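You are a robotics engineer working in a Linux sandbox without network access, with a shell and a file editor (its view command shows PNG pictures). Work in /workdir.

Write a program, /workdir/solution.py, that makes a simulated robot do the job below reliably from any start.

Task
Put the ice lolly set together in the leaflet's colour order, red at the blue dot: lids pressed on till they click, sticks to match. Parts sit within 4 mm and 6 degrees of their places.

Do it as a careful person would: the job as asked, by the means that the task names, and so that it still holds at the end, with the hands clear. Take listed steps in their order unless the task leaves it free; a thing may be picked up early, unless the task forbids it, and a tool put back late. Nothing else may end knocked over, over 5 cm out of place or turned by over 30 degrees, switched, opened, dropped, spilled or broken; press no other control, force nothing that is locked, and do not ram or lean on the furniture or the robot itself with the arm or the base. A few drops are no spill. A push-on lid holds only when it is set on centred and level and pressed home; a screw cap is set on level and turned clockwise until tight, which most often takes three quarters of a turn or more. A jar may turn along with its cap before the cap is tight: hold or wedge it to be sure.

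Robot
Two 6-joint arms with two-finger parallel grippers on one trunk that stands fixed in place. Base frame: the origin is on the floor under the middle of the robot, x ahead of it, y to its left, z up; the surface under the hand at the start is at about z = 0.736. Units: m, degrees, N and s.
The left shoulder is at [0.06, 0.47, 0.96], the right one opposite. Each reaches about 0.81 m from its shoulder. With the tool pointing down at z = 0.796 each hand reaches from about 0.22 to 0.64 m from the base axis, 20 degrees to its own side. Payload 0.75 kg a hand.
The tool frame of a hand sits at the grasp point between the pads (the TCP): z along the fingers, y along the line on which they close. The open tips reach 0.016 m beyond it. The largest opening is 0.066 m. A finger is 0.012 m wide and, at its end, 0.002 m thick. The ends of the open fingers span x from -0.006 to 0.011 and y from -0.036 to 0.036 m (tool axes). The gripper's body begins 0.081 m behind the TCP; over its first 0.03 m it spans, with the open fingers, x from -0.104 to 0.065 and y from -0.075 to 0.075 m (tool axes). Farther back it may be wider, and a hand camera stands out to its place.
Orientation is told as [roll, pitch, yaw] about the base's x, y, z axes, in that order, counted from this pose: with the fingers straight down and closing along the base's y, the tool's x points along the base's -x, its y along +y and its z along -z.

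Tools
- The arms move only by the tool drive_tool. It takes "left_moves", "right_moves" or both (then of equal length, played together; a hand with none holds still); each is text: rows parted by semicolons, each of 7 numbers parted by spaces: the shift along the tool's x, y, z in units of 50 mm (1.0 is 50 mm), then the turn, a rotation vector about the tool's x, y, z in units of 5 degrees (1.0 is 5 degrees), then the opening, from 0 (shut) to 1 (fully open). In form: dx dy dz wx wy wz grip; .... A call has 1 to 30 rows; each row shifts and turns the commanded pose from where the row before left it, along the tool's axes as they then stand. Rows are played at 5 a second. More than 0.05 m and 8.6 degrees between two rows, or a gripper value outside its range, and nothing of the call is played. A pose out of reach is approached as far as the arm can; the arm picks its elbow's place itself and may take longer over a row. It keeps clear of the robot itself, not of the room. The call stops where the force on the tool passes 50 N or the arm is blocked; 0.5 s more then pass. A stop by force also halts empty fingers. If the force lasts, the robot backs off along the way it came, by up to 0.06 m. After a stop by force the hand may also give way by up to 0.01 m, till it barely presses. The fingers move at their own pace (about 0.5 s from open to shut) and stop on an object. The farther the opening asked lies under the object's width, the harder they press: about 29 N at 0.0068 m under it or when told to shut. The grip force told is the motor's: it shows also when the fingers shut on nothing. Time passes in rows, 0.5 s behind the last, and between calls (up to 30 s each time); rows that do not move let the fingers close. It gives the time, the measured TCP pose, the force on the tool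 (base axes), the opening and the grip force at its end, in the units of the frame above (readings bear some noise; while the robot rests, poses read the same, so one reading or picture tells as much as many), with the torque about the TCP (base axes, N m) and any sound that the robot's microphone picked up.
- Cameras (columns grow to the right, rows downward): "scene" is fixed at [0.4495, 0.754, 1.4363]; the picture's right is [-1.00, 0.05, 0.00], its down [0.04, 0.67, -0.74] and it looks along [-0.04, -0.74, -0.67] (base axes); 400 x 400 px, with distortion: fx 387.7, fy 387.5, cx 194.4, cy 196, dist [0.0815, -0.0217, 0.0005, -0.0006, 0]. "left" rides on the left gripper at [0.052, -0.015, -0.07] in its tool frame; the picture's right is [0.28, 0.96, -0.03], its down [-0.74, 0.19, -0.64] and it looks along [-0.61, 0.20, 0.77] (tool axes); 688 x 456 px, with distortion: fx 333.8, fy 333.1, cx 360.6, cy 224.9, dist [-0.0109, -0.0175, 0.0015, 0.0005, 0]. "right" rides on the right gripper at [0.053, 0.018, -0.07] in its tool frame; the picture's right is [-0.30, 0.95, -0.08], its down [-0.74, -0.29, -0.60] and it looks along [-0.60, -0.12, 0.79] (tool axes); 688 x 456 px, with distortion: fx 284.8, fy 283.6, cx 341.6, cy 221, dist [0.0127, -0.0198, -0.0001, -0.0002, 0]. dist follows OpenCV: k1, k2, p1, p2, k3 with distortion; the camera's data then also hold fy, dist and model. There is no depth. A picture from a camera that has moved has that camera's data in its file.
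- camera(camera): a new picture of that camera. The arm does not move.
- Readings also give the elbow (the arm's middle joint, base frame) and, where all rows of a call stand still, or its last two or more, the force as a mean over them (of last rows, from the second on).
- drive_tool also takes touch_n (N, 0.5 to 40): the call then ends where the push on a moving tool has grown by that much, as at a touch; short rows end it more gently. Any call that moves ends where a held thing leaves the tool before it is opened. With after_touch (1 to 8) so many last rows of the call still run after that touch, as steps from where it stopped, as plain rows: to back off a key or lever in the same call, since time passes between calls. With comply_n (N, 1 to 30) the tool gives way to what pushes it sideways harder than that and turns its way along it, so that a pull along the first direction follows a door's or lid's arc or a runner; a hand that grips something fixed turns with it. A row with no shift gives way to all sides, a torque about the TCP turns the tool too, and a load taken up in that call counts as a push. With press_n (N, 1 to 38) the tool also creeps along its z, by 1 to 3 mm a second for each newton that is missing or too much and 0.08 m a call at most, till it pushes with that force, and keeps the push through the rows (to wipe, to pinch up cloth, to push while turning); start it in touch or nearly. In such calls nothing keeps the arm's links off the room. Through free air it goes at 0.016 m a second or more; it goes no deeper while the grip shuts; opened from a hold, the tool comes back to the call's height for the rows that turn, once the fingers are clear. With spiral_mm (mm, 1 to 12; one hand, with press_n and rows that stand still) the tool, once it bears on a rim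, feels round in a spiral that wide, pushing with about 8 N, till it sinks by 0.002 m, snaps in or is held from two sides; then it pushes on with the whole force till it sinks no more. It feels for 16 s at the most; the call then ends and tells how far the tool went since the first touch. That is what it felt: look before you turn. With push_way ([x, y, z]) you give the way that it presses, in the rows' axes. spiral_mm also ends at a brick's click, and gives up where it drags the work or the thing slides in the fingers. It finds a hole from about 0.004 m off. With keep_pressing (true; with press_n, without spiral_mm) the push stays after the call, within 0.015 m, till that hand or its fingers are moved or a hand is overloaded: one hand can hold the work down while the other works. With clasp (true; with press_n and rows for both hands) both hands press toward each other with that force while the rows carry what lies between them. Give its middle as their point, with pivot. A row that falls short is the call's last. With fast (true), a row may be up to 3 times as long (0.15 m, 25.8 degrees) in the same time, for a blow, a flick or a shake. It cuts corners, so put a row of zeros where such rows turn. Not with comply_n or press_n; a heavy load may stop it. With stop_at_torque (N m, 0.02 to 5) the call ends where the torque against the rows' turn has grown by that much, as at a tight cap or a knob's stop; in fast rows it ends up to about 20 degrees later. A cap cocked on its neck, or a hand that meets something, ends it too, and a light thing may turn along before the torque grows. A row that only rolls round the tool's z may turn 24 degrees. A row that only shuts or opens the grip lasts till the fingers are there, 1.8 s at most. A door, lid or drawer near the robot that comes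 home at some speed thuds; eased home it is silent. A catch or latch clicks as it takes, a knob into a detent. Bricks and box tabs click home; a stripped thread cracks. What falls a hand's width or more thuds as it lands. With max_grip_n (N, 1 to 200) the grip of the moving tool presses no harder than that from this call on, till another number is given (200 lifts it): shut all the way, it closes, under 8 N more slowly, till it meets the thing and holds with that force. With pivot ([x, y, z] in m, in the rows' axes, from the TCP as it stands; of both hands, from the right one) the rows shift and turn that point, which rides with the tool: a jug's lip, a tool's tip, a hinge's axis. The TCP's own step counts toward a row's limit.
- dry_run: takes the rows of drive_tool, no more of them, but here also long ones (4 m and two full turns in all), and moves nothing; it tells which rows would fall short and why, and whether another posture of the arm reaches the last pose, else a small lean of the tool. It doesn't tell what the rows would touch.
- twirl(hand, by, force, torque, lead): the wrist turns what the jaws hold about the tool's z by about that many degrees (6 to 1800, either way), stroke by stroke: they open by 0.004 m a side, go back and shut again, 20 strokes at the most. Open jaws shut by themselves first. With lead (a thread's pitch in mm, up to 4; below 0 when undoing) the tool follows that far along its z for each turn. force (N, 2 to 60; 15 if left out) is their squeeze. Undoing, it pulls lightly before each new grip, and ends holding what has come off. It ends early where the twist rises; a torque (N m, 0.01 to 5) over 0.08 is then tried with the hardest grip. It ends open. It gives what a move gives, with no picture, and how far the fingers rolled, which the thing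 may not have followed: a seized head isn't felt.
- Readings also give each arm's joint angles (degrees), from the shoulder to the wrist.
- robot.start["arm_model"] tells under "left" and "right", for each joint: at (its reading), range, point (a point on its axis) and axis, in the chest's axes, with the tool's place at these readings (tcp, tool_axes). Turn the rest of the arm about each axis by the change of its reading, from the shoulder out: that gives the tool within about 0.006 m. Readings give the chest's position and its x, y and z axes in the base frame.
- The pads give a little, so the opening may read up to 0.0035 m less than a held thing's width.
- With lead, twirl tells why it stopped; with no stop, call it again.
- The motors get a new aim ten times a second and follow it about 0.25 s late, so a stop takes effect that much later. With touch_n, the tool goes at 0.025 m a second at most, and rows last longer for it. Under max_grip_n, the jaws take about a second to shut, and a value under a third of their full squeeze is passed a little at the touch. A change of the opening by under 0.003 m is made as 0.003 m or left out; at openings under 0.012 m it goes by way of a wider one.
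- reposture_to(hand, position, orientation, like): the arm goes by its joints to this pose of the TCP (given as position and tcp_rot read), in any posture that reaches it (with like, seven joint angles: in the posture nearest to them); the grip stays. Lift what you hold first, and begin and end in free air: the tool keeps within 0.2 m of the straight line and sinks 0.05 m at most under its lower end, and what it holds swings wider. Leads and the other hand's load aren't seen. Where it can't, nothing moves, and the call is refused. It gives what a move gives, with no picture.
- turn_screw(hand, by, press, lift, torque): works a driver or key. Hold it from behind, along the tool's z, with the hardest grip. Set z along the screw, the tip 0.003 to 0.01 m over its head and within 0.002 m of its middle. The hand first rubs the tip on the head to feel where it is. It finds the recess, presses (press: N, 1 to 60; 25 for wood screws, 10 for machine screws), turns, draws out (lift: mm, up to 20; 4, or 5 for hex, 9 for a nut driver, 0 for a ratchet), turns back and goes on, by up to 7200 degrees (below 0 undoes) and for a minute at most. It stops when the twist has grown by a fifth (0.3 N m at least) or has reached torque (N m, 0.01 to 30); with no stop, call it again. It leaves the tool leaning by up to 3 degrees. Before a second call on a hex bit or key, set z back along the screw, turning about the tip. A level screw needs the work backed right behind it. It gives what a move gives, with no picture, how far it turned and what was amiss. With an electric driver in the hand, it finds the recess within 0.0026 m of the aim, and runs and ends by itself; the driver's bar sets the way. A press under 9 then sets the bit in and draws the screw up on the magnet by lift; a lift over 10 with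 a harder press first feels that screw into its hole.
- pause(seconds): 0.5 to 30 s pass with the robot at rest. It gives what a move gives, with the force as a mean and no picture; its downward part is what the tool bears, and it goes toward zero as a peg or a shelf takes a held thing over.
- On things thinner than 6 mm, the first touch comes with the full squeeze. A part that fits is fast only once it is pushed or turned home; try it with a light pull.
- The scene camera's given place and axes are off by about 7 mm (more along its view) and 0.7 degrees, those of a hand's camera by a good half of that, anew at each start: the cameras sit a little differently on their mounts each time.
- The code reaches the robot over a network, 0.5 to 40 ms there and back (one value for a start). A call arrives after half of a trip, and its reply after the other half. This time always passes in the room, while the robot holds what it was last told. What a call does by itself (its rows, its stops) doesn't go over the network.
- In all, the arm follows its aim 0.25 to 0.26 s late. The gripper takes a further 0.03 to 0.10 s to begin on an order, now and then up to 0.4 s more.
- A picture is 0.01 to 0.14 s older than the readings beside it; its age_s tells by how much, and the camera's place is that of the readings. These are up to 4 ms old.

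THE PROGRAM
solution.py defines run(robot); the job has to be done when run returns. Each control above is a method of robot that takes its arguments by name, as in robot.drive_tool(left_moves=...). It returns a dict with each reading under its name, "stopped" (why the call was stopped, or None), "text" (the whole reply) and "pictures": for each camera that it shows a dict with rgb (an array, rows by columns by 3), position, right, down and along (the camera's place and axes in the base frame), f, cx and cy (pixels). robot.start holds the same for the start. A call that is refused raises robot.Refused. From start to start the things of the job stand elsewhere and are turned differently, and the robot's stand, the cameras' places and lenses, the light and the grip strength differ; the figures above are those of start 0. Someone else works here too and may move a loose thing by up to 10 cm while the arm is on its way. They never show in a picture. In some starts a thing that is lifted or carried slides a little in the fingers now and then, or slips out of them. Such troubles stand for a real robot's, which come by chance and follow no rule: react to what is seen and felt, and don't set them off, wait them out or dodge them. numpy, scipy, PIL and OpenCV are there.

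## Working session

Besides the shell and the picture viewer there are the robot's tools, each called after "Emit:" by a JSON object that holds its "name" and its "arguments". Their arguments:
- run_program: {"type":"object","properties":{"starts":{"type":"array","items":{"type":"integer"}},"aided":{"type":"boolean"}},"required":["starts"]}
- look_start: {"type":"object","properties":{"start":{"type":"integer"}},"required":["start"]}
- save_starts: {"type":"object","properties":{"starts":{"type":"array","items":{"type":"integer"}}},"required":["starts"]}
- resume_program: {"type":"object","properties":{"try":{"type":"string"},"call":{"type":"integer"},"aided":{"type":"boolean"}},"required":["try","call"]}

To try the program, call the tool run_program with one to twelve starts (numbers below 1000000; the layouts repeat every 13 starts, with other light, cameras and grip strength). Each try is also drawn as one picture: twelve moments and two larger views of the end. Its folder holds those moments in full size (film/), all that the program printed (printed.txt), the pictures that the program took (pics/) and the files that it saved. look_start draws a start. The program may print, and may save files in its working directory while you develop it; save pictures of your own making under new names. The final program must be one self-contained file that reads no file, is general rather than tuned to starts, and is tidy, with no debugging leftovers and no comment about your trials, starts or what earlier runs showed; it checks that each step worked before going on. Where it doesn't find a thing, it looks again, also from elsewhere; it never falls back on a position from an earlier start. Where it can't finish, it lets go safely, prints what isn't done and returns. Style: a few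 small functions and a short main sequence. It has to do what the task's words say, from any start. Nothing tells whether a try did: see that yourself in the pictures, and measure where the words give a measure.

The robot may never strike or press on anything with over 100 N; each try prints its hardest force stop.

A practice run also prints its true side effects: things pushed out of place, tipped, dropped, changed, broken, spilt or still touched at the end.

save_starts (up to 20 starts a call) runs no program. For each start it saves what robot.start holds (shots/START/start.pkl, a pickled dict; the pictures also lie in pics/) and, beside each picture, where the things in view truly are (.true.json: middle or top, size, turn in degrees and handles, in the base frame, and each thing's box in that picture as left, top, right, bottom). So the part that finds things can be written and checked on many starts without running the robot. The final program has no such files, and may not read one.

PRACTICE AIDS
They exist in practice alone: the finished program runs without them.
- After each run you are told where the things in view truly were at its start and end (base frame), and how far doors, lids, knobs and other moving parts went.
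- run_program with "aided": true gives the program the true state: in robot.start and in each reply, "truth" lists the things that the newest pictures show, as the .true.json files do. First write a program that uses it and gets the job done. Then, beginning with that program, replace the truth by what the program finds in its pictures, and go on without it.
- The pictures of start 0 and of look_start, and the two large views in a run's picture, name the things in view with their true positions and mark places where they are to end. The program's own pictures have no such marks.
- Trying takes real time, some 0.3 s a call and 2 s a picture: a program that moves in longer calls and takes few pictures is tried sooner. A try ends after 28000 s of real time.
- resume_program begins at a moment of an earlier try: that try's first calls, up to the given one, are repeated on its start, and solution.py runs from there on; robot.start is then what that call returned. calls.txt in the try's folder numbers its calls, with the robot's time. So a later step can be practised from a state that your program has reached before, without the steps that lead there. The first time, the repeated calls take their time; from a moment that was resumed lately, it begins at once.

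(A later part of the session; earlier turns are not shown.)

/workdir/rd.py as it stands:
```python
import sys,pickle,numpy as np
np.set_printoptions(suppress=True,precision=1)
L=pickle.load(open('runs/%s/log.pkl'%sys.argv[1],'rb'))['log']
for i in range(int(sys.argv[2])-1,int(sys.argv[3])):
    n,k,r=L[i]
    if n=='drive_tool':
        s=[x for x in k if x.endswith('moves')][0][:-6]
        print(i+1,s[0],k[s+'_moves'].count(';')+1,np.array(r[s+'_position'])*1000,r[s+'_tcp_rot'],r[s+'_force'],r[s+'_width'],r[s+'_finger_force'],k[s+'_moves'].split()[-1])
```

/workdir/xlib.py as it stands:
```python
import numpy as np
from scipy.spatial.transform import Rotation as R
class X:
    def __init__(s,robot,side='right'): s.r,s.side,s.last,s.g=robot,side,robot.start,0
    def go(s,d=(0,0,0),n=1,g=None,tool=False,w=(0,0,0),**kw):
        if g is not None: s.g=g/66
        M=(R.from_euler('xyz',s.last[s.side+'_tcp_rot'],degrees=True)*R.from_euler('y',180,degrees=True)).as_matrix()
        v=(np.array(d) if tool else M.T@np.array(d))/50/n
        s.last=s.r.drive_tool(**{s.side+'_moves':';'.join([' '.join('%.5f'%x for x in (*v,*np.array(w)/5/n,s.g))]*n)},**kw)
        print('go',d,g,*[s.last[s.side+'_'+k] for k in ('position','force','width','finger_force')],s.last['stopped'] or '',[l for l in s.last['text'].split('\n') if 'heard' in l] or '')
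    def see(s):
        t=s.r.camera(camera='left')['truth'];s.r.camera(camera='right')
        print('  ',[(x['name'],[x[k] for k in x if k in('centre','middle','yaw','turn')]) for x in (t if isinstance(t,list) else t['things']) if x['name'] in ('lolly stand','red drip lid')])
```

```bash
cd /workdir && cat src/p3_arm.py src/p5_paths.py
```

```text
# ---------------------------------------------------------------- arms

UPPER_ARM, FOREARM_LENGTH, HAND_LENGTH, FULL_OPENING = (0.05955, 0, 0.3), 0.3, 0.1997, 0.066
LOWEST = np.array([-100, -70, 27, -168, 14, -168]) * DEG
HIGHEST = np.array([100, 67.5, 150, 168, 118, 168]) * DEG
MARGIN = np.array([5, 2.2, 6, 4, 6, 4]) * DEG
PARKED = np.array([0, -5, 90, 0, 90, 0]) * DEG
FRICTION = np.array([0.08, 0.8, 0.45, 0.12, 0.25, 0.2]) * DEG
STIFFNESS = np.array([120, 265, 265, 35, 140, 35])
PLAY = np.array([0.12, 0.15, 0.15, 0.15, 0.25, 0.15]) * DEG
TOUCH = 18


class Trouble(Exception):
    """A step did not work."""


class Belief:
    """A Kalman filter over small errors. Each owner reads its own slot of x."""

    def __init__(self):
        self.x, self.covariance = np.zeros(0), np.zeros((0, 0))

    def add(self, deviations):
        grow = (0, len(deviations))
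        slot = slice(len(self.x), len(self.x) + grow[1])
        self.x, self.covariance = np.pad(self.x, grow), np.pad(self.covariance, grow)
        self.loosen(slot, deviations)
        return slot

    def state(self):
        return self.x.copy(), self.covariance.copy()

    def restore(self, state):
        self.x, self.covariance = (array.copy() for array in state)

    def loosen(self, slot, deviations):
        self.covariance[slot, slot] += np.diag(np.square(deviations))

    def forget(self, slot, deviations, keep=0.0):
        self.x[slot] *= keep
        self.covariance[slot] *= keep
        self.covariance[:, slot] *= keep
        self.loosen(slot, np.multiply(deviations, math.sqrt(1 - keep ** 2)))

    def slopes(self, function, slots):
        """How the pose that the function gives changes with each error in the slots."""
        back, slopes = inv(function()), np.zeros((6, len(self.x)))
        for k in {k for slot in slots for k in range(slot.start, slot.stop)}:
            self.x[k] += 1e-6
            change = back @ function()
            self.x[k] -= 1e-6
            slopes[:, k] = np.r_[change[:3, 3], change[2, 1], change[0, 2], change[1, 0]] / 1e-6
        return slopes

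    def update(self, slopes, covariance, fit):
        gain = self.covariance @ slopes.T @ inv(covariance)
        self.x += gain @ fit.move
        self.covariance -= gain @ (covariance - inv(fit.information)) @ gain.T
        self.covariance = (self.covariance + self.covariance.T) / 2


class Arm:
    """One arm. Joint angles are true ones, except `read` (from the motors) and `aim` (sent to them)."""

    def __init__(self, scene, side):
        self.scene, self.side, self.belief, self.other = scene, side, scene.belief, None
        self.shoulder = np.array([0.06, 0.47 if side == 'left' else -0.47, 0.96])
        self.offsets = self.belief.add(np.array([1.2, 0.7, 0.7, 2.5, 1.2, 3]) * DEG)
        self.play = self.belief.add(PLAY)
        self.mount_error = self.belief.add(spread(2.5, 2.5, 2.5, 0.45, 0.45, 0.45))
        self.slots = [self.offsets, self.play, self.mount_error, scene.slot]
        self.reply, self.first_picture = scene.robot.start, scene.robot.start['pictures'][side]
        self.nominal_mount = inv(self.reading()) @ camera_pose(self.first_picture)
        self.aim = self.read = self.solve(self.reading(), np.inf)
        self.opening, self.sag = FULL_OPENING, np.zeros(6)

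    def elbow(self, q):
        return shift(*self.shoulder) @ turn(z=q[0]) @ turn(y=q[1]) @ shift(*UPPER_ARM) @ turn(y=q[2])

    def tool(self, q=None):
        q = self.joints() if q is None else q
        wrist = turn(z=q[3]) @ turn(y=q[4]) @ turn(z=q[5])
        return self.elbow(q) @ shift(z=FOREARM_LENGTH) @ wrist @ shift(z=HAND_LENGTH)

    def solve(self, pose, slack=0.0):
        """Joint angles for a tool pose; None if they pass the limits by more than so many margins."""
        x, y, z = pose[:3, 3] - HAND_LENGTH * pose[:3, 2] - self.shoulder
        upper, span = math.hypot(*UPPER_ARM), math.hypot(x, y, z)
        if slack < np.inf and not 0.1 < span < upper + FOREARM_LENGTH:
            return None
        near, far = (math.acos(min(1, (a * a + span * span - b * b) / (2 * a * span)))
                     for a, b in ((upper, FOREARM_LENGTH), (FOREARM_LENGTH, upper)))
        waist, pitch = math.atan2(y, x), math.atan2(math.hypot(x, y), z)
        shoulder = pitch - near - math.atan2(UPPER_ARM[0], UPPER_ARM[2])
        wrist = turn(y=-pitch - far) @ turn(z=-waist) @ pose
        q = np.array([waist, shoulder, pitch + far - shoulder, math.atan2(wrist[1, 2], wrist[0, 2]),
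                      math.atan2(math.hypot(*wrist[2, :2]), wrist[2, 2]), math.atan2(wrist[2, 1], -wrist[2, 0])])
        read = q - self.belief.x[self.offsets]
        return q if (np.maximum(LOWEST - read, read - HIGHEST) < slack * MARGIN).all() else None

    def reach(self, pose):
        if (q := self.solve(pose, 1)) is None:
            raise Trouble(f'the {self.side} arm cannot reach there')
        return q

    def slopes(self, point):
        """How a point of the tool frame moves with each joint."""
        q = self.joints()
        return np.array([carry(self.tool(q + step) - self.tool(q), point) for step in np.eye(6) * 1e-6]).T / 1e-6

    def get(self, name):
        return self.reply[f'{self.side}_{name}']

    def reading(self):
        roll, pitch, yaw = np.array(self.get('tcp_rot')) * DEG
        return shift(*self.get('position')) @ turn(z=yaw) @ turn(y=pitch) @ turn(x=roll) @ turn(y=math.pi)

    def note(self, read):
        """Take new readings. The play in the joints changes as they move."""
        travel = abs(read - self.read).max()
        self.belief.forget(self.play, PLAY, math.exp(-travel / (20 * DEG) - min(travel / (3 * DEG), 0.05)))
        self.read = read

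    @contextlib.contextmanager
    def as_at(self, read):
        """Think of the arm as it stood when an earlier picture was taken."""
        now = self.read
        self.note(read)
        yield
        self.note(now)

    def joints(self):
        return self.read + self.belief.x[self.offsets] + self.belief.x[self.play]

    def mount(self):
        return self.nominal_mount @ twist(self.belief.x[self.mount_error])

    def camera(self):
        return self.tool() @ self.mount()

    def pose(self):
        """The frame of what the hand holds."""
        return self.tool() @ self.scene.scaling()

    def hand(self, opening=None):
        return hand_shape(round((opening or self.get('width')) / MM), round(self.nominal_mount[1, 3] / MM))

    def load(self):
        return next((part for part in self.scene.parts if part.parent is self), None)

    def bodies(self, q=None, opening=None, load=True):
        q = self.joints() if q is None else q
        tool, part = self.tool(q), load and self.load()
        held = [(part.shape, tool @ self.scene.scaling() @ part.local())] if part else []
        return [(self.hand(opening), tool), (FOREARM, self.elbow(q))] + held

    def send(self, aims):
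        """Play one row for each aim. Tells whether that went without a stop or a click."""
        for first in range(0, len(aims), 30):
            poses = [self.tool(q) for q in [self.aim, *aims[first:first + 30]]]
            steps = [untwist(inv(a) @ b) / spread(50, 50, 50, 5, 5, 5) for a, b in zip(poses, poses[1:])]
            rows = ';'.join(' '.join(f'{v:.5f}' for v in (*step, self.opening / FULL_OPENING)) for step in steps)
            reply = self.scene.robot.drive_tool(**{f'{self.side}_moves': rows})
            for arm in (self, self.other):
                arm.reply = reply
                arm.note(arm.solve(arm.reading(), np.inf))
            self.aim = aims[first:first + 30][-1].copy()
            if reply['stopped'] or 'out of reach' in reply['text'] or abs(self.aim - self.read).max() > 12 * DEG:
                self.aim = self.read
            if re.search('heard:.*(snap|click)', reply['text']):
                self.scene.clicks += 1
                return False
            if self.aim is self.read:
                return False
        return True

    def follow(self, path, learn=True):
        """Go through joint angles, each moving joint aimed ahead by its friction and its sag."""
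        bias, start = self.joints() - self.read, self.read
        at, aim, aims = start, self.aim, []
        for q in path:
            moving = abs(q - bias - at) > 0.1 * FRICTION + 0.01 * DEG
            aim = np.where(moving, q - bias + self.sag + np.sign(q - bias - at) * FRICTION, aim)
            at = np.where(moving, q - bias, at)
            aims += self.between(aims[-1] if aims else self.aim, aim, 0.04)
        done = self.send(aims)
        if done and learn and norm(self.get('force')) < TOUCH:
            self.sag = np.clip(self.sag + 0.5 * (at != start) * (at - self.read), -3 * DEG, 3 * DEG)
        return done

    def relax(self, lean=0):
        """Aim each joint at where it stands, so that friction holds it; with lean, just short of moving that way."""
        self.send(self.between(self.aim, self.read + self.sag + np.multiply(lean, FRICTION), 0.04))

    def between(self, start, end, step=0.028):
        """Joint angles from start (left out) to end, at most a step apart at the tool."""
        poses = [self.tool(q) for q in np.linspace(start, end, 5)]
        moves = np.array([untwist(inv(a) @ b) for a, b in zip(poses, poses[1:])])
        length = 4 * max(norm(moves[:, :3], axis=1).max(), 0.3 * norm(moves[:, 3:], axis=1).max())
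        return list(np.linspace(start, end, 2 + int(length / step))[1:])

    def grip(self, opening):
        self.opening = min(opening, FULL_OPENING)
        self.send([self.aim] * 3)


# ---------------------------------------------------------------- paths and viewpoints

HOVER = 0.0015


def strain(q):
    """How awkward a posture is."""
    near_limits = np.maximum(0, np.maximum(LOWEST - q, q - HIGHEST) / (15 * DEG) + 1)
    return (near_limits ** 2).sum() + 0.1 * (q[3] ** 2 + 0.3 * q[5] ** 2)


def raised(arm, q):
    """A posture and others that lie ever higher over it."""
    lifts = np.array([(-10, 0), (-14, 12), (-25, 0), (-32, 20), (-50, 20), (-60, 40)]) * DEG
    straight = [arm.solve(shift(z=height) @ arm.tool(q)) for height in (0.04, 0.08)]
    swung = [np.clip(q + np.r_[0, lift, 0, 0, 0], np.minimum(q, LOWEST), np.maximum(q, HIGHEST)) for lift in lifts]
    return [tuple(via) for via in (q, *straight, *swung) if via is not None]


def route(arm, goal, margin=0.03):
    """A free path to the goal, with the hand raised on the way as far as needed; None if there is none."""
    obstacles, start = arm.scene.obstacles() + arm.other.bodies(), arm.joints()
    ends = [(arm.tool(q)[:3, 3], clearance(arm.bodies(q), obstacles, margin)) for q in (start, goal)]

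    def clear(q):
        needed = min(margin, *(gap - 0.002 + 5 * margin * norm(arm.tool(q)[:3, 3] - place) for place, gap in ends))
        return clearance(arm.bodies(q), obstacles, margin) >= needed and arm.tool(q)[0, 3] > 0.15

    @functools.lru_cache
    def free(a, b):
        return all(clear(q) for q in arm.between(a, b, margin))

    up, down = raised(arm, start), raised(arm, goal)
    ceiling = [(TABLE, shift(z=0.13) @ arm.scene.pose())] * int(norm((ends[0][0] - ends[1][0])[:2]) > 0.05)
    up_cost, down_cost = ([k + 10 * (clearance(arm.bodies(q), ceiling, 0) < 0) for k, q in enumerate(vias)]
                          for vias in (up, down))
    pairs = sorted(np.ndindex(len(up), len(down)), key=lambda pair: up_cost[pair[0]] + down_cost[pair[1]])
    for middle, (i, j) in itertools.product(([], [tuple(PARKED)]), pairs):
        stops = [up[0], up[i], *middle, down[j], down[0]]
        legs = [leg for leg in zip(stops, stops[1:]) if leg[0] != leg[1]]
        if all(free(*leg) for leg in sorted(legs, key=lambda leg: norm(np.subtract(*leg)))):
            return [q for leg in legs for q in arm.between(*leg)]
    return None


def travel(arm, goal):
    """Go to the goal through free air; the other arm makes room if it has to and holds nothing."""
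    if goal is None:
        raise Trouble(f'the {arm.side} arm cannot reach there')
    if abs(goal - arm.joints()).max() < 2 * DEG:
        return
    path = clearance(arm.bodies(goal), arm.other.bodies(), 0.03) > 0.025 and route(arm, goal)
    if not path and not arm.other.load():
        arm.other.follow(route(arm.other, PARKED) or [])
    if not path and clearance(arm.bodies(goal), arm.other.bodies(), 0.03) > 0.015:
        path = route(arm, goal) or route(arm, goal, 0.018) or route(arm, goal, 0.008)
    if not path:
        raise Trouble(f'the {arm.side} arm has no free way')
    if not arm.follow(path):
        raise Trouble(f'the {arm.side} arm was stopped')


def nudge(arm, step, learn=True):
    """Turn the joints by a little."""
    if len(arm.between(arm.joints(), arm.joints() + step)) > 2 or not arm.follow([arm.joints() + step], learn):
        raise Trouble(f'the {arm.side} arm is not where it should be')


def glide(arm, pose, step=0.005, learn=True):
    """Move the tool to a pose in a straight line."""
    start = arm.tool()
    move = untwist(inv(start) @ pose)
    shares = np.linspace(0, 1, 2 + int(norm(move[:3]) / step))[1:]
    if not arm.follow([arm.reach(start @ twist(share * move)) for share in shares], learn):
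        raise Trouble(f'the {arm.side} arm was stopped')


def back_off(arm):
    """Draw the hand back along its fingers, as far as the arm allows."""
    poses = [arm.tool() @ shift(z=-length) for length in (0.045, 0.037, 0.03, 0.02)]
    glide(arm, next((pose for pose in poses if arm.solve(pose, 1) is not None), poses[-1]), 0.008)


def settle(arm, pose, point, tolerance, leeway=0.0015):
    """Nudge the sticky joints till a point (tool frame) is near where the pose puts it; leeway is for its height."""
    for attempt in range(12):
        q, slopes, error = arm.joints(), arm.slopes(point), carry(pose, point) - carry(arm.tool(), point)
        step, patience = arm.reach(pose) - q, 1 + attempt / 8
        step[3:] *= abs(step[3:]) > 0.8 * DEG * patience
        log('   settle', error / MM, step / DEG) #dbg
        if not step[3:].any() and norm(error / (tolerance, tolerance, leeway)) < patience:
            return
        step[:3] = np.linalg.solve(slopes[:, :3], error - slopes[:, 3:] @ step[3:])
        step[:3] *= abs(step[:3]) * norm(slopes[:, :3], axis=0) > tolerance / 2
        nudge(arm, step)


def trim(arm, point, target, tolerance):
    """Sink a point (tool frame) to just over a target, from where the shoulder alone will bring it there.

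    Only the light joints steer. Tells whether the point was there already.
    """
    for attempt in range(30):
        slopes, error = arm.slopes(point), target - carry(arm.tool(), point)
        aside = np.eye(3) - np.outer(slopes[:, 1] / slopes[2, 1], (0, 0, 1))
        joints = max(([0, 1, 3], [0, 1, 4]), key=lambda joints: abs(np.linalg.det(slopes[:, joints])))
        step, miss = np.zeros(6), norm(aside @ error)
        log('   trim', error / MM, '%.2f' % (miss / MM)) #dbg
        if error[2] > -0.2 * MM or (miss < tolerance * (1 + attempt / 20) and error[2] > -2 * HOVER):
            return attempt == 0 or error[2] > -0.2 * MM
        step[joints] = np.linalg.solve(slopes[:, joints], error)
        sink = (step[1] + HOVER / slopes[2, 1]) * 0.6 * (error[2] < -2 * HOVER)
        step *= norm(aside @ slopes, axis=0) * abs(step) > 0.6 * tolerance
        step[1] = max(sink, 0)
        nudge(arm, step)
    return False


def viewpoint(arm, points, distance, cost, elevations, avoid):
    """The cheapest posture from which the hand camera sees the points; None if there is none."""
    centre, back, options = points.mean(0), turn(x=-20 * DEG) @ inv(arm.mount()), []
    for azimuth, elevation, far in itertools.product(range(0, 360, 20), elevations, (distance, 1.3 * distance)):
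        eye = shift(*centre) @ turn(z=azimuth * DEG) @ turn(y=(90 + elevation) * DEG) @ shift(z=-far)
        for roll in range(0, 360, 30):
            q = arm.solve(eye @ turn(z=roll * DEG) @ back)
            if q is not None and q[4] > 25 * DEG:
                options.append((strain(q) + 2 * far / distance + cost(q, eye), q, eye[:3, 3]))
    obstacles, best, best_cost = arm.scene.obstacles() + avoid, None, np.inf
    for value, q, eye in sorted(options, key=lambda option: option[0]):
        if value > best_cost:
            break
        if clearance(arm.bodies(q, FULL_OPENING), obstacles, 0.03) >= 0.03 and arm.tool(q)[0, 3] > 0.2:
            bodies = [(shape, shift(*-eye) @ pose) for shape, pose in obstacles if shape is not TABLE]
            value += 8 * (first_hit(bodies, points - eye) < 0.97).mean()
            if value < best_cost:
                best, best_cost = q, value
    return best


def next_view(arm, places, views):
    """A posture, unlike the earlier ones, that shows the places which have been seen least."""
    lens, mount = View(arm.first_picture, arm), arm.mount()
    earlier = np.array([view.read for view in views if view.arm is arm] or [PARKED])
    need = 0.45 ** sum((view.sight(places) for view in views), np.zeros(len(places)))
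    nearby = norm(places[:, None] - places, axis=2) < 0.11

    def cost(q, eye):
        novelty = min(2.2, norm((q - earlier) * (2, 1, 1, 1.3, 1, 0.8), axis=1).min())
        return -1.5 * novelty - 8 * lens.sight(places, arm.tool(q) @ mount) @ need / need.sum()

    target = places[np.argmax(nearby @ need * RNG.uniform(0.7, 1, len(places)))]
    return viewpoint(arm, target[None], 0.3, cost, (55, 70, 85), arm.other.bodies(PARKED))


def survey(arm, places, count, earlier):
    """So many new views of these places, taken from above all that may stand there unseen."""
    views, arm.scene.unseen = [], [(TABLE, shift(z=0.87))]
    for _ in range(count):
        with contextlib.suppress(Trouble):
            travel(arm.other, PARKED)
            travel(arm, next_view(arm, places, earlier + views))
            if arm.opening:
                arm.grip(0)
            views.append(arm.scene.snap(arm))
    arm.scene.unseen = []
    return views
```

```bash
cd /workdir && ls runs | tail -20; sed -n 295,325p runs/023_start221/calls.txt | cut -c1-400; python3 rd.py 023_start221 298 316
```

```text
022_start198
022_start201
022_start202
022_start204
022_start207
022_start212
022_start218
023_start221
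023_start222
023_start223
023_start225
023_start226
023_start229
023_start232
023_start235
023_start236
023_start239
023_start244
023_start245
024_start221
295 441.6 s drive_tool
296 442.3 s drive_tool
297 443.1 s drive_tool
298 443.8 s drive_tool
299 443.8 s camera
300 443.8 s camera
301 445.1 s drive_tool
302 446.0 s drive_tool
303 446.9 s drive_tool
304 447.8 s drive_tool
305 448.7 s drive_tool
306 449.6 s drive_tool
307 450.6 s drive_tool
308 451.7 s drive_tool
309 453.0 s drive_tool
310 454.7 s drive_tool
311 454.7 s camera
312 454.7 s camera
313 456.2 s drive_tool
314 457.6 s drive_tool
315 458.9 s drive_tool
316 460.0 s drive_tool
317 461.3 s drive_tool
318 462.6 s drive_tool
319 463.9 s drive_tool
320 465.3 s drive_tool
321 471.2 s drive_tool
322 478.1 s drive_tool
323 481.6 s drive_tool
324 483.1 s drive_tool
325 483.1 s camera
298 r 1 [332.1 185.5 848.1] [3.9, -51.4, 98.2] [-0.4, 0.4, 1.9] 0.0352 31.2 0.00000
301 r 2 [331.9 185.9 847.6] [2.8, -51.1, 99.1] [-1.0, -1.5, 4.6] 0.0352 30.8 0.00000
302 r 2 [332.3 186.1 847.4] [2.4, -51.1, 99.4] [2.4, 3.9, 6.3] 0.0352 30.9 0.00000
303 r 2 [332.5 186.4 847.2] [2.1, -50.9, 99.8] [-4.8, -5.4, 12.0] 0.0352 30.8 0.00000
304 r 2 [332.5 186.4 847. ] [1.9, -50.8, 100.0] [0.5, 0.9, 15.6] 0.0352 31.3 0.00000
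305 r 2 [332.5 186.2 846.4] [1.3, -50.4, 100.5] [-0.7, 0.4, 21.4] 0.0352 30.8 0.00000
306 r 2 [332.5 186.3 846.3] [1.0, -50.4, 100.7] [0.5, 1.8, 23.7] 0.0352 30.5 0.00000
307 r 2 [331.2 186.6 845.8] [1.0, -50.2, 100.8] [-0.3, 3.3, 25.5] 0.0352 31.2 0.00000
308 r 3 [332.7 186.5 846.4] [2.0, -50.9, 100.0] [-1.6, -1.5, 3.0] 0.0352 31.2 0.00000
309 r 3 [332.4 185.3 844.2] [2.1, -50.6, 100.0] [0.2, 1.0, 1.6] 0.0634 0.1 0.95758
310 r 6 [340.4 152.5 868.8] [1.2, -50.4, 100.4] [5.4, 7.2, -2.8] 0.0634 0.0 0.95758
313 l 3 [326.5 261.7 948.2] [-40.7, 13.6, 34.7] [4.0, -1.0, -0.1] 0.0535 0.0 0.81061
314 l 4 [327.7 261.8 970.7] [-40.9, 13.4, 35.0] [0.9, -0.4, -2.2] 0.0535 0.1 0.81061
315 l 4 [327.4 261.6 991.8] [-41.2, 13.2, 35.2] [0.8, -0.2, -3.2] 0.0535 0.1 0.81061
316 r 3 [340.7 152.2 868.7] [1.3, -50.3, 100.4] [5.7, 7.5, -2.7] 0.0634 0.1 0.95758
```

```bash
cd /workdir && cat xlib.py > solution.py && cat >> solution.py <<'E'
def run(robot):
    x=X(robot);x.see()
    x.go(n=3,g=63.2);x.see()
    x.go((0,0,-8),tool=True);x.see()
    x.go((0,0,-8),tool=True);x.see()
    x.go((0,0,-29),n=4,tool=True);x.see()
E
cat runs/024_start221/printed.txt; grep -n "" runs/023_start221/log.txt | sed -n '/press 28/,+25p' | cut -c1-260 | head -60
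```

```text
   [('lolly stand', [[0.358, 0.083, 0.763], -76.0]), ('red drip lid', [[0.332, 0.191, 0.835], 103.0])]
go (0, 0, 0) 44 [0.3328, 0.1854, 0.8439] [1.1, 1.8, 0.7] 0.0442 0.0  
   [('lolly stand', [[0.36, 0.083, 0.763], -77.0]), ('red drip lid', [[0.335, 0.192, 0.835], 103.0])]
go (0, 0, 0) 52 [0.3329, 0.185, 0.8432] [-1.5, -2.0, 1.0] 0.0524 0.0  
   [('lolly stand', [[0.36, 0.083, 0.763], -77.0]), ('red drip lid', [[0.335, 0.192, 0.835], 103.0])]
go (0, 0, -3) None [0.3326, 0.1846, 0.8413] [0.3, -0.7, 1.7] 0.0524 0.1  
   [('lolly stand', [[0.36, 0.083, 0.763], -77.0]), ('red drip lid', [[0.335, 0.192, 0.835], 103.0])]
go (0, 0, -3) None [0.3328, 0.1848, 0.838] [0.2, 0.0, 2.3] 0.0524 0.1  
   [('lolly stand', [[0.36, 0.083, 0.763], -77.0]), ('red drip lid', [[0.335, 0.192, 0.835], 103.0])]
go (0, 0, 0) 63 [0.333, 0.1847, 0.837] [-2.1, -3.1, 0.3] 0.0634 0.0  
   [('lolly stand', [[0.36, 0.083, 0.763], -77.0]), ('red drip lid', [[0.335, 0.192, 0.835], 103.0])]
310:#307  press 28 [-0.3, 3.3, 25.5] [-0.55  3.38  3.50 -2.24  0.37 -1.06] [0.3312, 0.1866, 0.8458]
311:#312   nudged white stand
312:#312   pic 311 r stand:- stand:- mould:- mould:- lid:0.20/10/185 lid:0.15/4/293
313:#312   pic 312 l stand:0.10/6/307 stand:0.71/4/393 mould:- mould:- lid:0.08/7/313 lid:0.08/10/311
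314:#312 TROUBLE the red lid is not where it was
315:#320 CHECKPOINT cpu 50 [116.25 114.00] [470.56 206.00]
316:#320 SEARCH red lid 0.12
317:#330 SEARCH red lid 0.22
318:#349 SEARCH red lid inf
319:#386 SEARCH red lid 0.1
320:#394 TROUBLE the red lid was not found
321:#398 CHECKPOINT cpu 121 [136.15 141.00] [677.00 257.00]
322:#398 MOVE yellow lid rs+28 0
323:#402   pic 402 r lid:0.98/4/283 lid:0.99/0/283
324:#402    settle [-1.71 -0.72  0.97] [-0.30 -0.36  0.75  0.97 -0.00  0.00]
325:#403    settle [-0.09  1.50  2.69] [-0.13 -0.34  0.13  0.00 -0.00 -0.00]
326:#405   pic 405 r lid:0.96/2/280 lid:0.96/0/280
327:#405    settle [-0.94  0.15  0.47] [-0.04  0.05 -0.06  0.00  0.00 -0.00]
328:#406    settle [1.07 0.79 2.15] [ 0.03 -0.14 -0.28 -0.00  0.00 -0.00]
329:#407    settle [1.49 0.46 2.19] [-0.00 -0.10 -0.38 -0.00  0.00 -0.00]
330:#408    settle [1.91 0.82 1.93] [ 0.01 -0.13 -0.33 -0.00  0.00 -0.00]
331:#409    settle [-1.95 -2.72 -0.87] [ 0.08 -0.10  0.51 -0.00  0.00 -0.00]
332:#410    settle [-0.33 -0.36  0.06] [ 0.08 -0.02  0.01 -0.00  0.00 -0.00]
333:#410  at grasp [ 0.38 -0.29 -0.13  0.23 -0.02  0.23]
334:#411  width 0.0354 0.03598173127472027
335:#413   pic 413 r lid:0.83/0/239 lid:0.84/0/238
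381:#451  press 28 [-2.3, -0.7, 22.1] [-0.55  3.85  1.65 -1.36  0.98 -0.21] [0.3593, 0.1149, 0.8485]
382:#452   TEXT ['heard: snap']
383:#452  press 32 [1.7, 5.1, 27.0] [-0.66  4.35  2.01 -1.38  1.04 -0.56] [0.359, 0.1148, 0.8476]
384:#457   pic 456 r stand:0.67/0/121 stand:0.72/0/119 mould:- mould:- lid:0.97/2/281 lid:0.97/2/282
385:#457   pic 457 l stand:0.80/12/143 stand:0.85/3/152 mould:- mould:- lid:0.88/4/316 lid:0.88/4/316
386:#457  JUDGE white mould [-1.04  0.11 -0.13  0.39  2.10 -0.10] True
387:#457  JUDGE yellow lid [ 0.25 -0.09 -0.11 -0.54 -1.89  0.04] True
388:#457 CHECKPOINT cpu 128 [148.40 160.00] [762.63 297.00]
389:#457 MOVE blue lid rs+28 0
390:#461   pic 461 r lid:0.95/1/283 lid:0.95/0/283
391:#461    settle [-0.73  1.34 -0.36] [ 0.31  0.42 -0.77 -0.00  0.97  0.00]
392:#462    settle [ 1.17  1.71 -1.54] [ 0.12  0.43 -0.38 -0.00 -0.00  0.00]
393:#464   pic 464 r lid:0.97/0/280 lid:0.97/0/280
394:#464    settle [-0.47 -1.61 -0.29] [ 0.00 -0.27  0.69 -0.00 -0.00  0.00]
395:#465    settle [ 1.40 -0.83  1.30] [-0.04  0.09 -0.42 -0.00  0.00 -0.00]
396:#466    settle [-0.57 -1.85 -0.11] [-0.07 -0.04 -0.02  0.00  0.00 -0.00]
397:#467    settle [1.39 1.13 2.79] [ 0.04  0.21 -1.05  0.00  1.01 -0.00]
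398:#468    settle [-1.36 -0.90 -2.30] [ 0.03  0.23 -0.14  0.00  0.00 -0.00]
399:#469    settle [1.78 2.28 3.13] [ 0.03  0.06 -0.70  0.00  0.00 -0.00]
400:#470    settle [-1.38 -0.06 -1.86] [ 0.04 -0.02  0.39  0.00 -0.00  0.00]
401:#471    settle [-1.05  0.13 -0.42] [ 0.05 -0.13  0.35 -0.00 -0.00 -0.00]
402:#471  at grasp [-1.12 -0.18  0.12  0.09 -0.04  0.19]
403:#472  width 0.0352 0.03597741012309024
404:#474   pic 474 r lid:0.95/0/240 lid:0.95/0/240
405:#474  in hand [-1.30  0.29 -0.01 -0.03 -0.10 -0.05]
406:#476  observer at 0.22, cos 0.16
436:#499  press 28 [2.4, 2.9, 23.2] [-0.41  3.25  1.51 -1.60  0.45 -0.27] [0.3909, -0.0306, 0.8485]
437:#500   TEXT ['heard: snap']
438:#500  press 32 [2.0, 2.3, 23.7] [-0.52  3.66  1.78 -1.92  0.63 -0.18] [0.3905, -0.0301, 0.8478]
439:#505   pic 504 r stand:0.84/0/263 stand:0.83/0/266 mould:- mould:- lid:0.98/1/282 lid:0.98/1/282
440:#505   pic 505 l stand:0.85/2/86 stand:0.89/2/83 mould:- mould:- lid:0.86/1/315 lid:0.86/1/315
441:#505  JUDGE white mould [ 0.84 -0.41 -0.06 -0.72 -1.49  0.33] True
442:#505  JUDGE blue lid [-0.13  0.06 -0.42  0.46  0.96  0.36] True
443:#505 CHECKPOINT cpu 131 [157.63 173.00] [825.13 332.00]
```

Emit:
{"name": "resume_program", "arguments": {"try": "023_start221", "call": 308, "aided": true}}

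```text
start 221: the program ran to its end; ended at 456 s after 14 calls; force stops 0; side effects: wj lolly lid red is still touched; picture: runs/025_start221/film.png
truly, at the start (base frame, m): lolly stand middle [0.361, 0.069, 0.763], turned -76.0 degrees; lolly mould middle [0.496, 0.402, 0.782], turned -5.0 degrees; red lolly stick middle [0.548, 0.163, 0.802], turned -91.0 degrees; lolly mould middle [0.576, 0.262, 0.782], turned 148.0 degrees; yellow lolly stick middle [0.546, 0.057, 0.802], turned -91.0 degrees; lolly mould middle [0.395, 0.359, 0.782], turned -9.0 degrees; green lolly stick middle [0.545, 0.004, 0.802], turned -91.0 degrees; lolly mould middle [0.481, 0.313, 0.782], turned 172.0 degrees; blue lolly stick middle [0.547, 0.11, 0.802], turned -91.0 degrees; red drip lid middle [0.505, -0.21, 0.745], turned 46.0 degrees; yellow drip lid middle [0.301, -0.084, 0.745], turned -168.0 degrees; green drip lid middle [0.376, -0.219, 0.745], turned -9.0 degrees; blue drip lid middle [0.556, -0.083, 0.745], turned 3.0 degrees; stick holder middle [0.545, 0.083, 0.757], turned -91.0 degrees
truly, at the end (base frame, m): lolly stand middle [0.367, 0.085, 0.763], turned -78.0 degrees; lolly mould middle [0.36, 0.121, 0.787], turned -78.0 degrees; red lolly stick middle [0.548, 0.163, 0.802], turned -91.0 degrees; lolly mould middle [0.392, -0.025, 0.787], turned 102.0 degrees; yellow lolly stick middle [0.546, 0.057, 0.802], turned -91.0 degrees; lolly mould middle [0.376, 0.049, 0.787], turned -78.0 degrees; green lolly stick middle [0.545, 0.004, 0.802], turned -91.0 degrees; lolly mould middle [0.344, 0.189, 0.805], turned 102.0 degrees; blue lolly stick middle [0.547, 0.11, 0.802], turned -91.0 degrees; red drip lid middle [0.344, 0.178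, 0.852], turned 101.0 degrees; yellow drip lid middle [0.301, -0.084, 0.745], turned -168.0 degrees; green drip lid middle [0.376, -0.219, 0.745], turned -9.0 degrees; blue drip lid middle [0.556, -0.083, 0.745], turned 3.0 degrees; stick holder middle [0.545, 0.083, 0.757], turned -91.0 degrees
   [('lolly stand', [[0.358, 0.083, 0.763], -76.0]), ('red drip lid', [[0.332, 0.191, 0.835], 103.0])]
go (0, 0, 0) 63.2 [0.3329, 0.1855, 0.8443] [1.1, 1.6, 1.0] 0.0634 0.1  
   [('lolly stand', [[0.367, 0.085, 0.763], -78.0]), ('red drip lid', [[0.343, 0.194, 0.835], 102.0])]
go (0, 0, -8) None [0.3308, 0.1743, 0.8234] [5.0, 8.6, -3.4] 0.0634 0.1  
   [('lolly stand', [[0.367, 0.085, 0.763], -78.0]), ('red drip lid', [[0.342, 0.193, 0.835], 102.0])]
go (0, 0, -8) None [0.3322, 0.1685, 0.8298] [5.3, 8.4, -2.8] 0.0634 0.1  
   [('lolly stand', [[0.367, 0.085, 0.763], -78.0]), ('red drip lid', [[0.343, 0.194, 0.835], 101.0])]
go (0, 0, -29) None [0.3358, 0.1482, 0.8496] [4.7, 8.7, -2.4] 0.0634 0.0  
   [('lolly stand', [[0.367, 0.085, 0.763], -78.0]), ('red drip lid', [[0.344, 0.178, 0.852], 101.0])]
```

```bash
cd /workdir && ls runs/025_start221/pics; cat runs/025_start221/calls.txt | tail -15; cat mont.py; cat xlib.py | head -3
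```

```text
346_left.json
346_left.png
347_right.json
347_right.png
349_left.json
349_left.png
350_right.json
350_right.png
352_left.json
352_left.png
353_right.json
353_right.png
355_left.json
355_left.png
356_right.json
356_right.png
358_left.json
358_left.png
359_right.json
359_right.png
308 451.7 s drive_tool
309 451.7 s camera
310 451.7 s camera
311 453.0 s drive_tool
312 453.0 s camera
313 453.0 s camera
314 453.8 s drive_tool
315 453.8 s camera
316 453.8 s camera
317 454.5 s drive_tool
318 454.5 s camera
319 454.5 s camera
320 455.9 s drive_tool
321 455.9 s camera
322 455.9 s camera
import cv2,numpy as np,sys
def mont(ims,cols=2,out='tmp/m.png',scale=1):
    h=max(i.shape[0] for i in ims); w=max(i.shape[1] for i in ims)
    ims=[cv2.copyMakeBorder(i,0,h-i.shape[0],0,w-i.shape[1],cv2.BORDER_CONSTANT) for i in ims]
    while len(ims)%cols: ims.append(np.zeros_like(ims[0]))
    m=np.vstack([np.hstack(ims[i:i+cols]) for i in range(0,len(ims),cols)])
    if scale!=1: m=cv2.resize(m,None,fx=scale,fy=scale,interpolation=cv2.INTER_AREA if scale<1 else cv2.INTER_CUBIC)
    cv2.imwrite(out,m)
if __name__=='__main__':
    d=sys.argv[1]; 
    import glob
    ims=[]
    for n in sys.argv[2].split(','):
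        f=sorted(glob.glob(f'{d}/pics/{int(n):03d}_*.png'))[0]
        im=cv2.imread(f)
        if 'scene' not in f: im=im[::-1,::-1].copy()
        cv2.putText(im,n,(5,20),0,0.6,(255,0,255),2); ims.append(im)
    mont(ims,int(sys.argv[3]) if len(sys.argv)>3 else 2,scale=float(sys.argv[4]) if len(sys.argv)>4 else 1)
def tiles(ims,cols=4,w=340,h=260,out='tmp/m.png'):
    mont([cv2.resize(i,None,fx=min(w/i.shape[1],h/i.shape[0]),fy=min(w/i.shape[1],h/i.shape[0]),interpolation=cv2.INTER_AREA) for i in ims],cols,out)
import numpy as np
from scipy.spatial.transform import Rotation as R
class X:
```

```bash
cd /workdir && python3 mont.py runs/025_start221 346,347,349,350,352,353,358,359 2 0.9
```

```text
(no output)
```

View /workdir/tmp/m.png

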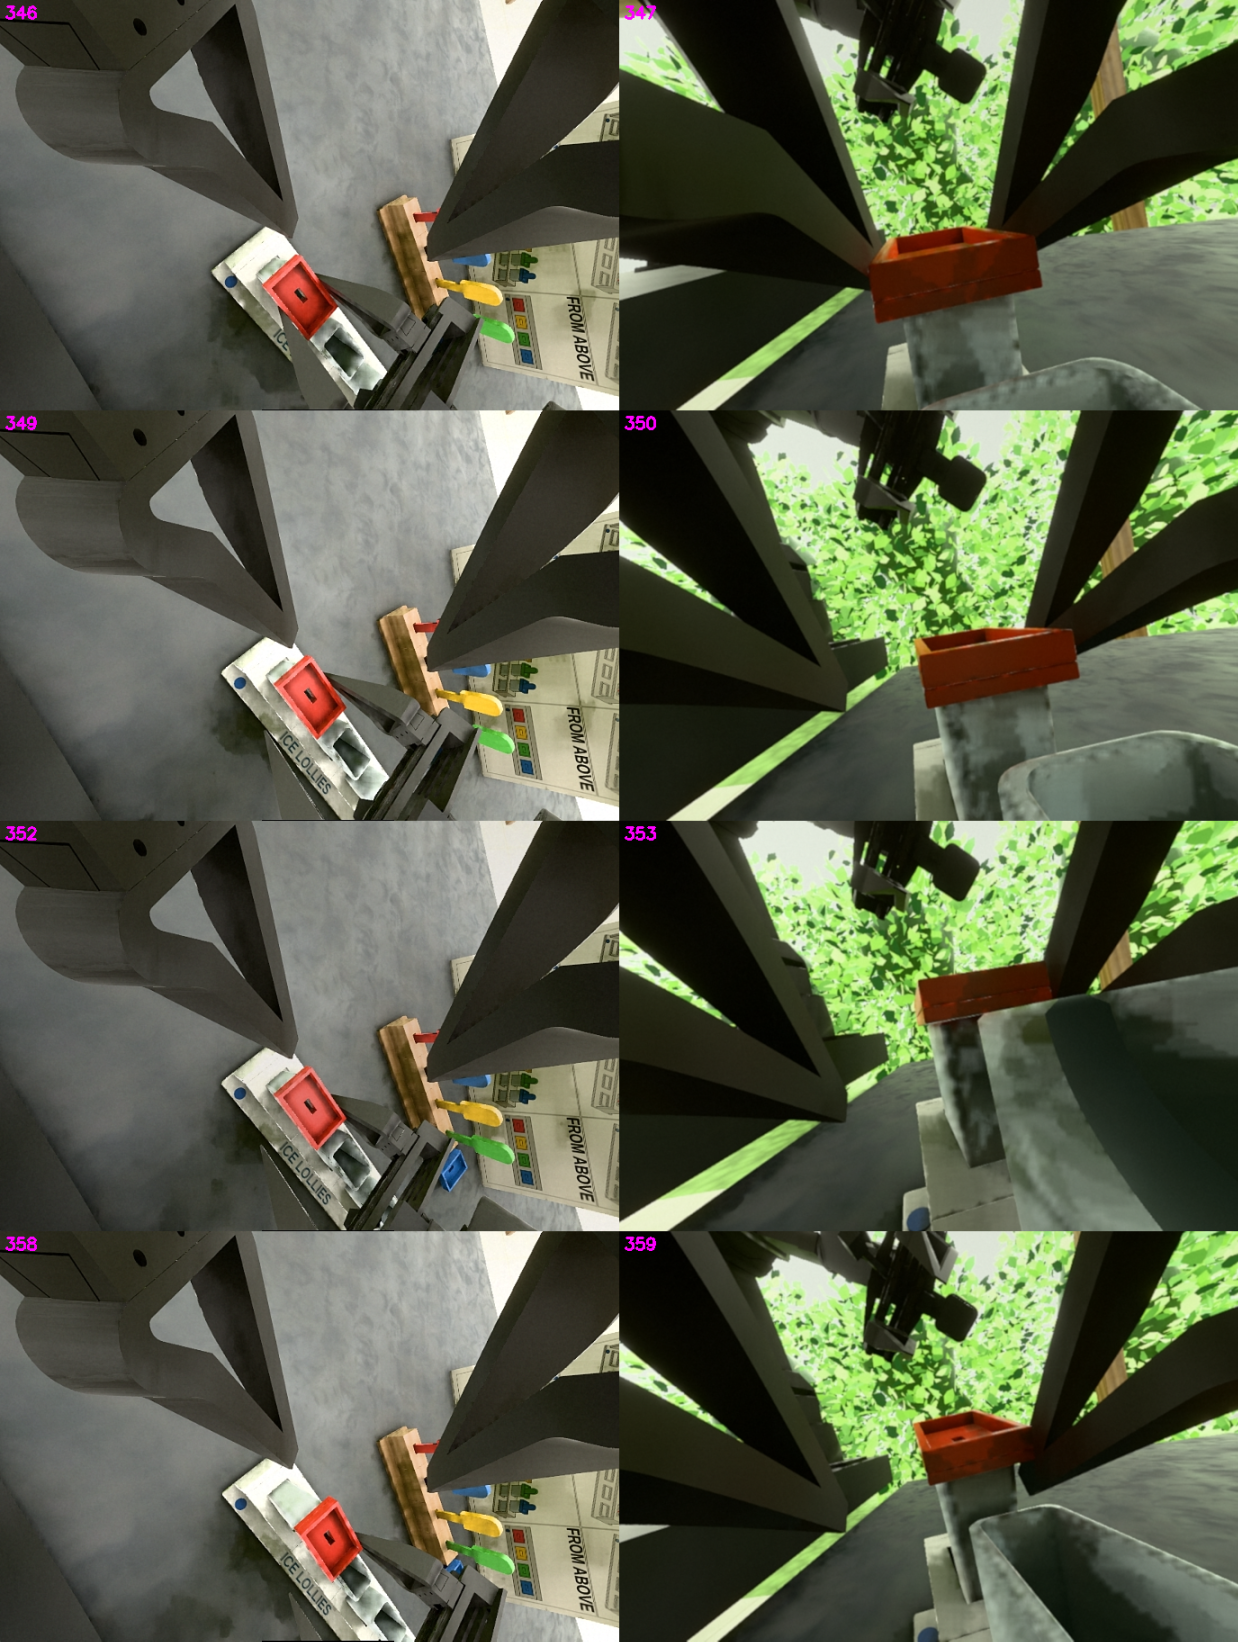

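```bash
cd /workdir && cat xlib.py > solution.py && cat >> solution.py <<'E'
def run(robot):
    x=X(robot);x.see()
    x.go(n=3,g=38.5);x.see()
    x.go(n=3,g=42);x.see()
    x.go(n=3,g=63.2);x.see()
    x.go((0,0,-45),n=6,tool=True);x.see()
E
```

```text
(no output)
```

Emit:
{"name": "resume_program", "arguments": {"try": "023_start221", "call": 308, "aided": true}}

```text
start 221: the program ran to its end; ended at 457 s after 14 calls; force stops 0; side effects: none; picture: runs/026_start221/film.png
truly, at the start (base frame, m): lolly stand middle [0.361, 0.069, 0.763], turned -76.0 degrees; lolly mould middle [0.496, 0.402, 0.782], turned -5.0 degrees; red lolly stick middle [0.548, 0.163, 0.802], turned -91.0 degrees; lolly mould middle [0.576, 0.262, 0.782], turned 148.0 degrees; yellow lolly stick middle [0.546, 0.057, 0.802], turned -91.0 degrees; lolly mould middle [0.395, 0.359, 0.782], turned -9.0 degrees; green lolly stick middle [0.545, 0.004, 0.802], turned -91.0 degrees; lolly mould middle [0.481, 0.313, 0.782], turned 172.0 degrees; blue lolly stick middle [0.547, 0.11, 0.802], turned -91.0 degrees; red drip lid middle [0.505, -0.21, 0.745], turned 46.0 degrees; yellow drip lid middle [0.301, -0.084, 0.745], turned -168.0 degrees; green drip lid middle [0.376, -0.219, 0.745], turned -9.0 degrees; blue drip lid middle [0.556, -0.083, 0.745], turned 3.0 degrees; stick holder middle [0.545, 0.083, 0.757], turned -91.0 degrees
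truly, at the end (base frame, m): lolly stand middle [0.36, 0.083, 0.763], turned -77.0 degrees; lolly mould middle [0.351, 0.119, 0.787], turned -76.0 degrees; red lolly stick middle [0.548, 0.163, 0.802], turned -91.0 degrees; lolly mould middle [0.386, -0.026, 0.787], turned 103.0 degrees; yellow lolly stick middle [0.546, 0.057, 0.802], turned -91.0 degrees; lolly mould middle [0.369, 0.048, 0.787], turned -77.0 degrees; green lolly stick middle [0.545, 0.004, 0.802], turned -91.0 degrees; lolly mould middle [0.333, 0.191, 0.787], turned 103.0 degrees; blue lolly stick middle [0.547, 0.11, 0.802], turned -91.0 degrees; red drip lid middle [0.333, 0.191, 0.835], turned 103.0 degrees; yellow drip lid middle [0.301, -0.084, 0.745], turned -168.0 degrees; green drip lid middle [0.376, -0.219, 0.745], turned -9.0 degrees; blue drip lid middle [0.556, -0.083, 0.745], turned 3.0 degrees; stick holder middle [0.545, 0.083, 0.757], turned -91.0 degrees
   [('lolly stand', [[0.358, 0.083, 0.763], -76.0]), ('red drip lid', [[0.332, 0.191, 0.835], 103.0])]
go (0, 0, 0) 38.5 [0.3332, 0.1842, 0.8411] [2.2, 3.0, 0.6] 0.0385 0.1  
   [('lolly stand', [[0.36, 0.083, 0.763], -77.0]), ('red drip lid', [[0.333, 0.191, 0.835], 103.0])]
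go (0, 0, 0) 42 [0.333, 0.1838, 0.8403] [-1.9, -2.1, 1.1] 0.0425 0.0  
   [('lolly stand', [[0.36, 0.083, 0.763], -77.0]), ('red drip lid', [[0.333, 0.191, 0.835], 103.0])]
go (0, 0, 0) 63.2 [0.3328, 0.184, 0.8405] [-1.7, -2.5, 0.8] 0.0634 0.1  
   [('lolly stand', [[0.36, 0.083, 0.763], -77.0]), ('red drip lid', [[0.333, 0.191, 0.835], 103.0])]
go (0, 0, -45) None [0.3376, 0.1485, 0.8509] [6.0, 7.3, -1.8] 0.0634 0.1  
   [('lolly stand', [[0.36, 0.083, 0.763], -77.0]), ('red drip lid', [[0.333, 0.191, 0.835], 103.0])]
```

```bash
cd /workdir && grep -n "press\|TROUBLE\|nudged\|MOVE" runs/017_start119/log.txt | cut -c1-150 | head -50; cat st2.py
```

```text
16:#63 MOVE white mould le+4 white stand
31:#81   nudged white mould
83:#119 MOVE white mould le-4 white stand
135:#162 MOVE white mould le+4 white stand
180:#200 MOVE white mould ls-4 white stand
193:#215   nudged white stand
233:#244 MOVE yellow lid re+60 white mould
239:#252 TROUBLE the yellow lid is not where it was
243:#271 MOVE yellow lid re+60 white mould
249:#279 TROUBLE the yellow lid is not where it was
253:#294 MOVE yellow lid re-124 table
259:#302 TROUBLE the yellow lid is not where it was
261:#308 MOVE red lid rs+52 white mould
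267:#315 TROUBLE the red lid is not where it was
271:#329 MOVE red lid rs+52 white mould
331:#382  press 5 [0.0, 1.2, 1.1] [ 0.13  0.58  0.33 -0.55 -0.15  0.68] [0.4878, 0.1004, 0.8524]
332:#383  press 10 [1.8, 2.6, 9.3] [0.31 1.30 0.60 0.05 0.53 0.48] [0.4887, 0.1002, 0.8509]
333:#384  press 15 [1.6, -1.4, 12.9] [0.36 2.03 1.31 0.09 0.41 0.93] [0.4888, 0.0999, 0.8509]
334:#385  press 20 [3.6, 5.3, 17.5] [0.41 2.82 1.69 0.74 0.70 0.69] [0.4889, 0.0999, 0.8507]
335:#386  press 25 [2.4, 1.0, 22.9] [0.40 3.55 2.22 1.35 0.70 0.73] [0.4888, 0.0997, 0.8504]
337:#387  press 30 [3.2, 3.1, 27.8] [0.47 4.27 2.73 1.68 0.85 0.92] [0.489, 0.0994, 0.8496]
338:#392   nudged white stand
341:#392 TROUBLE the red lid is not where it was
347:#421 MOVE blue lid rs+4 white mould
384:#452  press 5 [1.9, 3.9, 6.8] [ 0.42  0.44  0.81 -0.41 -0.52  0.81] [0.2896, 0.005, 0.8521]
385:#453  press 10 [0.6, 0.3, 8.1] [ 0.41  1.24  0.65 -0.10 -0.17  0.80] [0.2898, 0.004, 0.8519]
386:#454  press 15 [0.2, 1.6, 10.5] [ 0.41  1.81  0.89  0.01 -0.25  0.69] [0.2896, 0.0034, 0.8516]
387:#455  press 20 [0.4, -0.2, 16.0] [ 0.52  2.41  1.09 -0.20 -0.19  0.81] [0.2895, 0.003, 0.8513]
388:#456  press 25 [0.0, -0.1, 19.8] [ 0.55  2.93  1.46 -0.09 -0.32  0.95] [0.2897, 0.0026, 0.8511]
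390:#457  press 30 [2.7, 5.0, 27.4] [ 0.53  3.53  1.47 -0.01  0.09  0.80] [0.2894, 0.0026, 0.8499]
395:#462 MOVE green lid rs+4 white mould
468:#525  press 5 [-1.0, -0.4, 1.2] [ 0.26 -0.14  1.65 -0.33 -1.39  0.56] [0.3562, 0.0335, 0.8521]
469:#526  press 10 [-1.3, -1.8, 7.2] [ 0.25  0.55  1.73 -0.32 -0.89  0.64] [0.3563, 0.0343, 0.8514]
470:#527  press 15 [3.0, 4.3, 12.7] [ 0.21  1.28  1.74 -0.34 -0.59  0.60] [0.3557, 0.0345, 0.8506]
471:#528  press 20 [-1.2, -3.0, 16.5] [ 0.25  1.92  2.01 -0.33 -0.61  0.65] [0.3557, 0.0341, 0.8504]
472:#529  press 25 [-0.6, -1.0, 19.7] [ 0.32  2.78  1.83 -0.27 -0.30  0.70] [0.356, 0.0332, 0.85]
473:#530  press 30 [0.8, 3.4, 23.1] [ 0.30  3.24  2.47 -0.18 -0.56  0.59] [0.3559, 0.0332, 0.8498]
475:#531  press 35 [1.2, 2.2, 26.9] [ 0.34  3.98  2.46 -0.22 -0.12  0.62] [0.356, 0.0335, 0.8491]
480:#536 MOVE red stick le+36 red lid
533:#589   nudged red lid
556:#607   nudged red lid
566:#613 MOVE green stick le+28 green lid
583:#632   nudged green stick
618:#658 MOVE blue stick le-60 wood holder
669:#704 MOVE blue stick le+28 blue lid
685:#723   nudged blue stick
750:#774 MOVE yellow lid re+12 table
775:#801 MOVE yellow lid ls+4 white mould
791:#821   nudged yellow lid
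816:#839  press 5 [-0.6, 0.6, 0.6] [-0.08  0.03  0.04 -0.01  0.41 -0.38] [0.4205, 0.0672, 0.8532]
import glob,re,collections
rows=[]
for f in sorted(glob.glob('runs/01[5-9]_*/log.txt')+glob.glob('runs/02*/log.txt')):
    t=open(f).read()
    for blk in re.split(r'(?=#\d+ MOVE)',t)[1:]:
        h=blk.split('\n')[0].split()
        if 'lid' not in h or ' press ' not in blk: continue
        b=blk[blk.index(' press '):];b=b.split('CHECKPOINT')[0]
        F=re.findall(r' press (\d+) .*?\] \[.*?\] \[(.*?)\]',b)
        g=[x for x in h if re.match(r'[lr][se][+-]',x)][0]
        if not F: continue
        z=[float(x[1].split(',')[2])*1000 for x in F]
        ev=('S' if 'nudged white stand' in b else '')+('M' if 'nudged white mould' in b else '')+('L' if re.search('nudged \w+ lid',b) else '')+('T' if 'TROUBLE' in b else '')+('F' if re.search('JUDGE white mould.*False',b) else '')
        rows.append((g[1],int(re.search(r'[+-]\d+',g)[0]),f[5:8]+'/'+f.split('start')[1].split('/')[0],h[0],int(F[-1][0]),'snap' in b,round(z[0]-z[-1],1),ev))
d=collections.defaultdict(list)
for r in rows: d[r[:2]].append(r)
for k in sorted(d): print(k,len(d[k]),[r[2:] for r in d[k] if r[-1]])
print()
for k in sorted(d):
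    if k[1]>=28: print(k,' '.join('%d%s/%.1f%s'%(r[4],'' if r[5] else '!',r[6],r[7]) for r in sorted(d[k],key=lambda r:r[4])))
import numpy as np
print(np.unique([r[4] for r in rows if r[5] and r[2][:3]>='019'],return_counts=True))
```

```bash
cd /workdir && python3 rd.py 017_start119 385 392; cat xlib.py > solution.py && cat >> solution.py <<'E'
def run(robot):
    x=X(robot);x.see()
    w=robot.start['right_width']*1000
    x.go(n=3,g=w+3.3);x.see()
    x.go(n=3,g=w+7);x.see()
    x.go(n=3,g=63.2);x.see()
    x.go((0,0,15),n=2);x.see()
    x.go((0,0,15),n=2);x.see()
E
```

```text
385 r 2 [488.9  99.9 850.7] [-2.8, -52.1, 29.2] [3.6, 5.3, 17.5] 0.0355 33.3 0.00000
386 r 2 [488.8  99.7 850.4] [-2.8, -52.0, 29.1] [2.4, 1.0, 22.9] 0.0355 32.8 0.00000
387 r 2 [489.   99.4 849.6] [-2.5, -51.8, 28.8] [3.2, 3.1, 27.8] 0.0355 32.4 0.00000
388 r 3 [488.6  99.7 849.9] [-3.3, -52.2, 29.5] [2.5, 3.8, 4.5] 0.0355 32.5 0.00000
389 r 3 [488.2  98.9 849.4] [-3.7, -51.9, 29.8] [-0.6, -1.2, 1.5] 0.0445 0.0 0.67424
390 r 6 [457.   82.9 874.5] [-4.0, -51.8, 30.3] [3.0, 7.2, -2.5] 0.0445 0.0 0.67424
```

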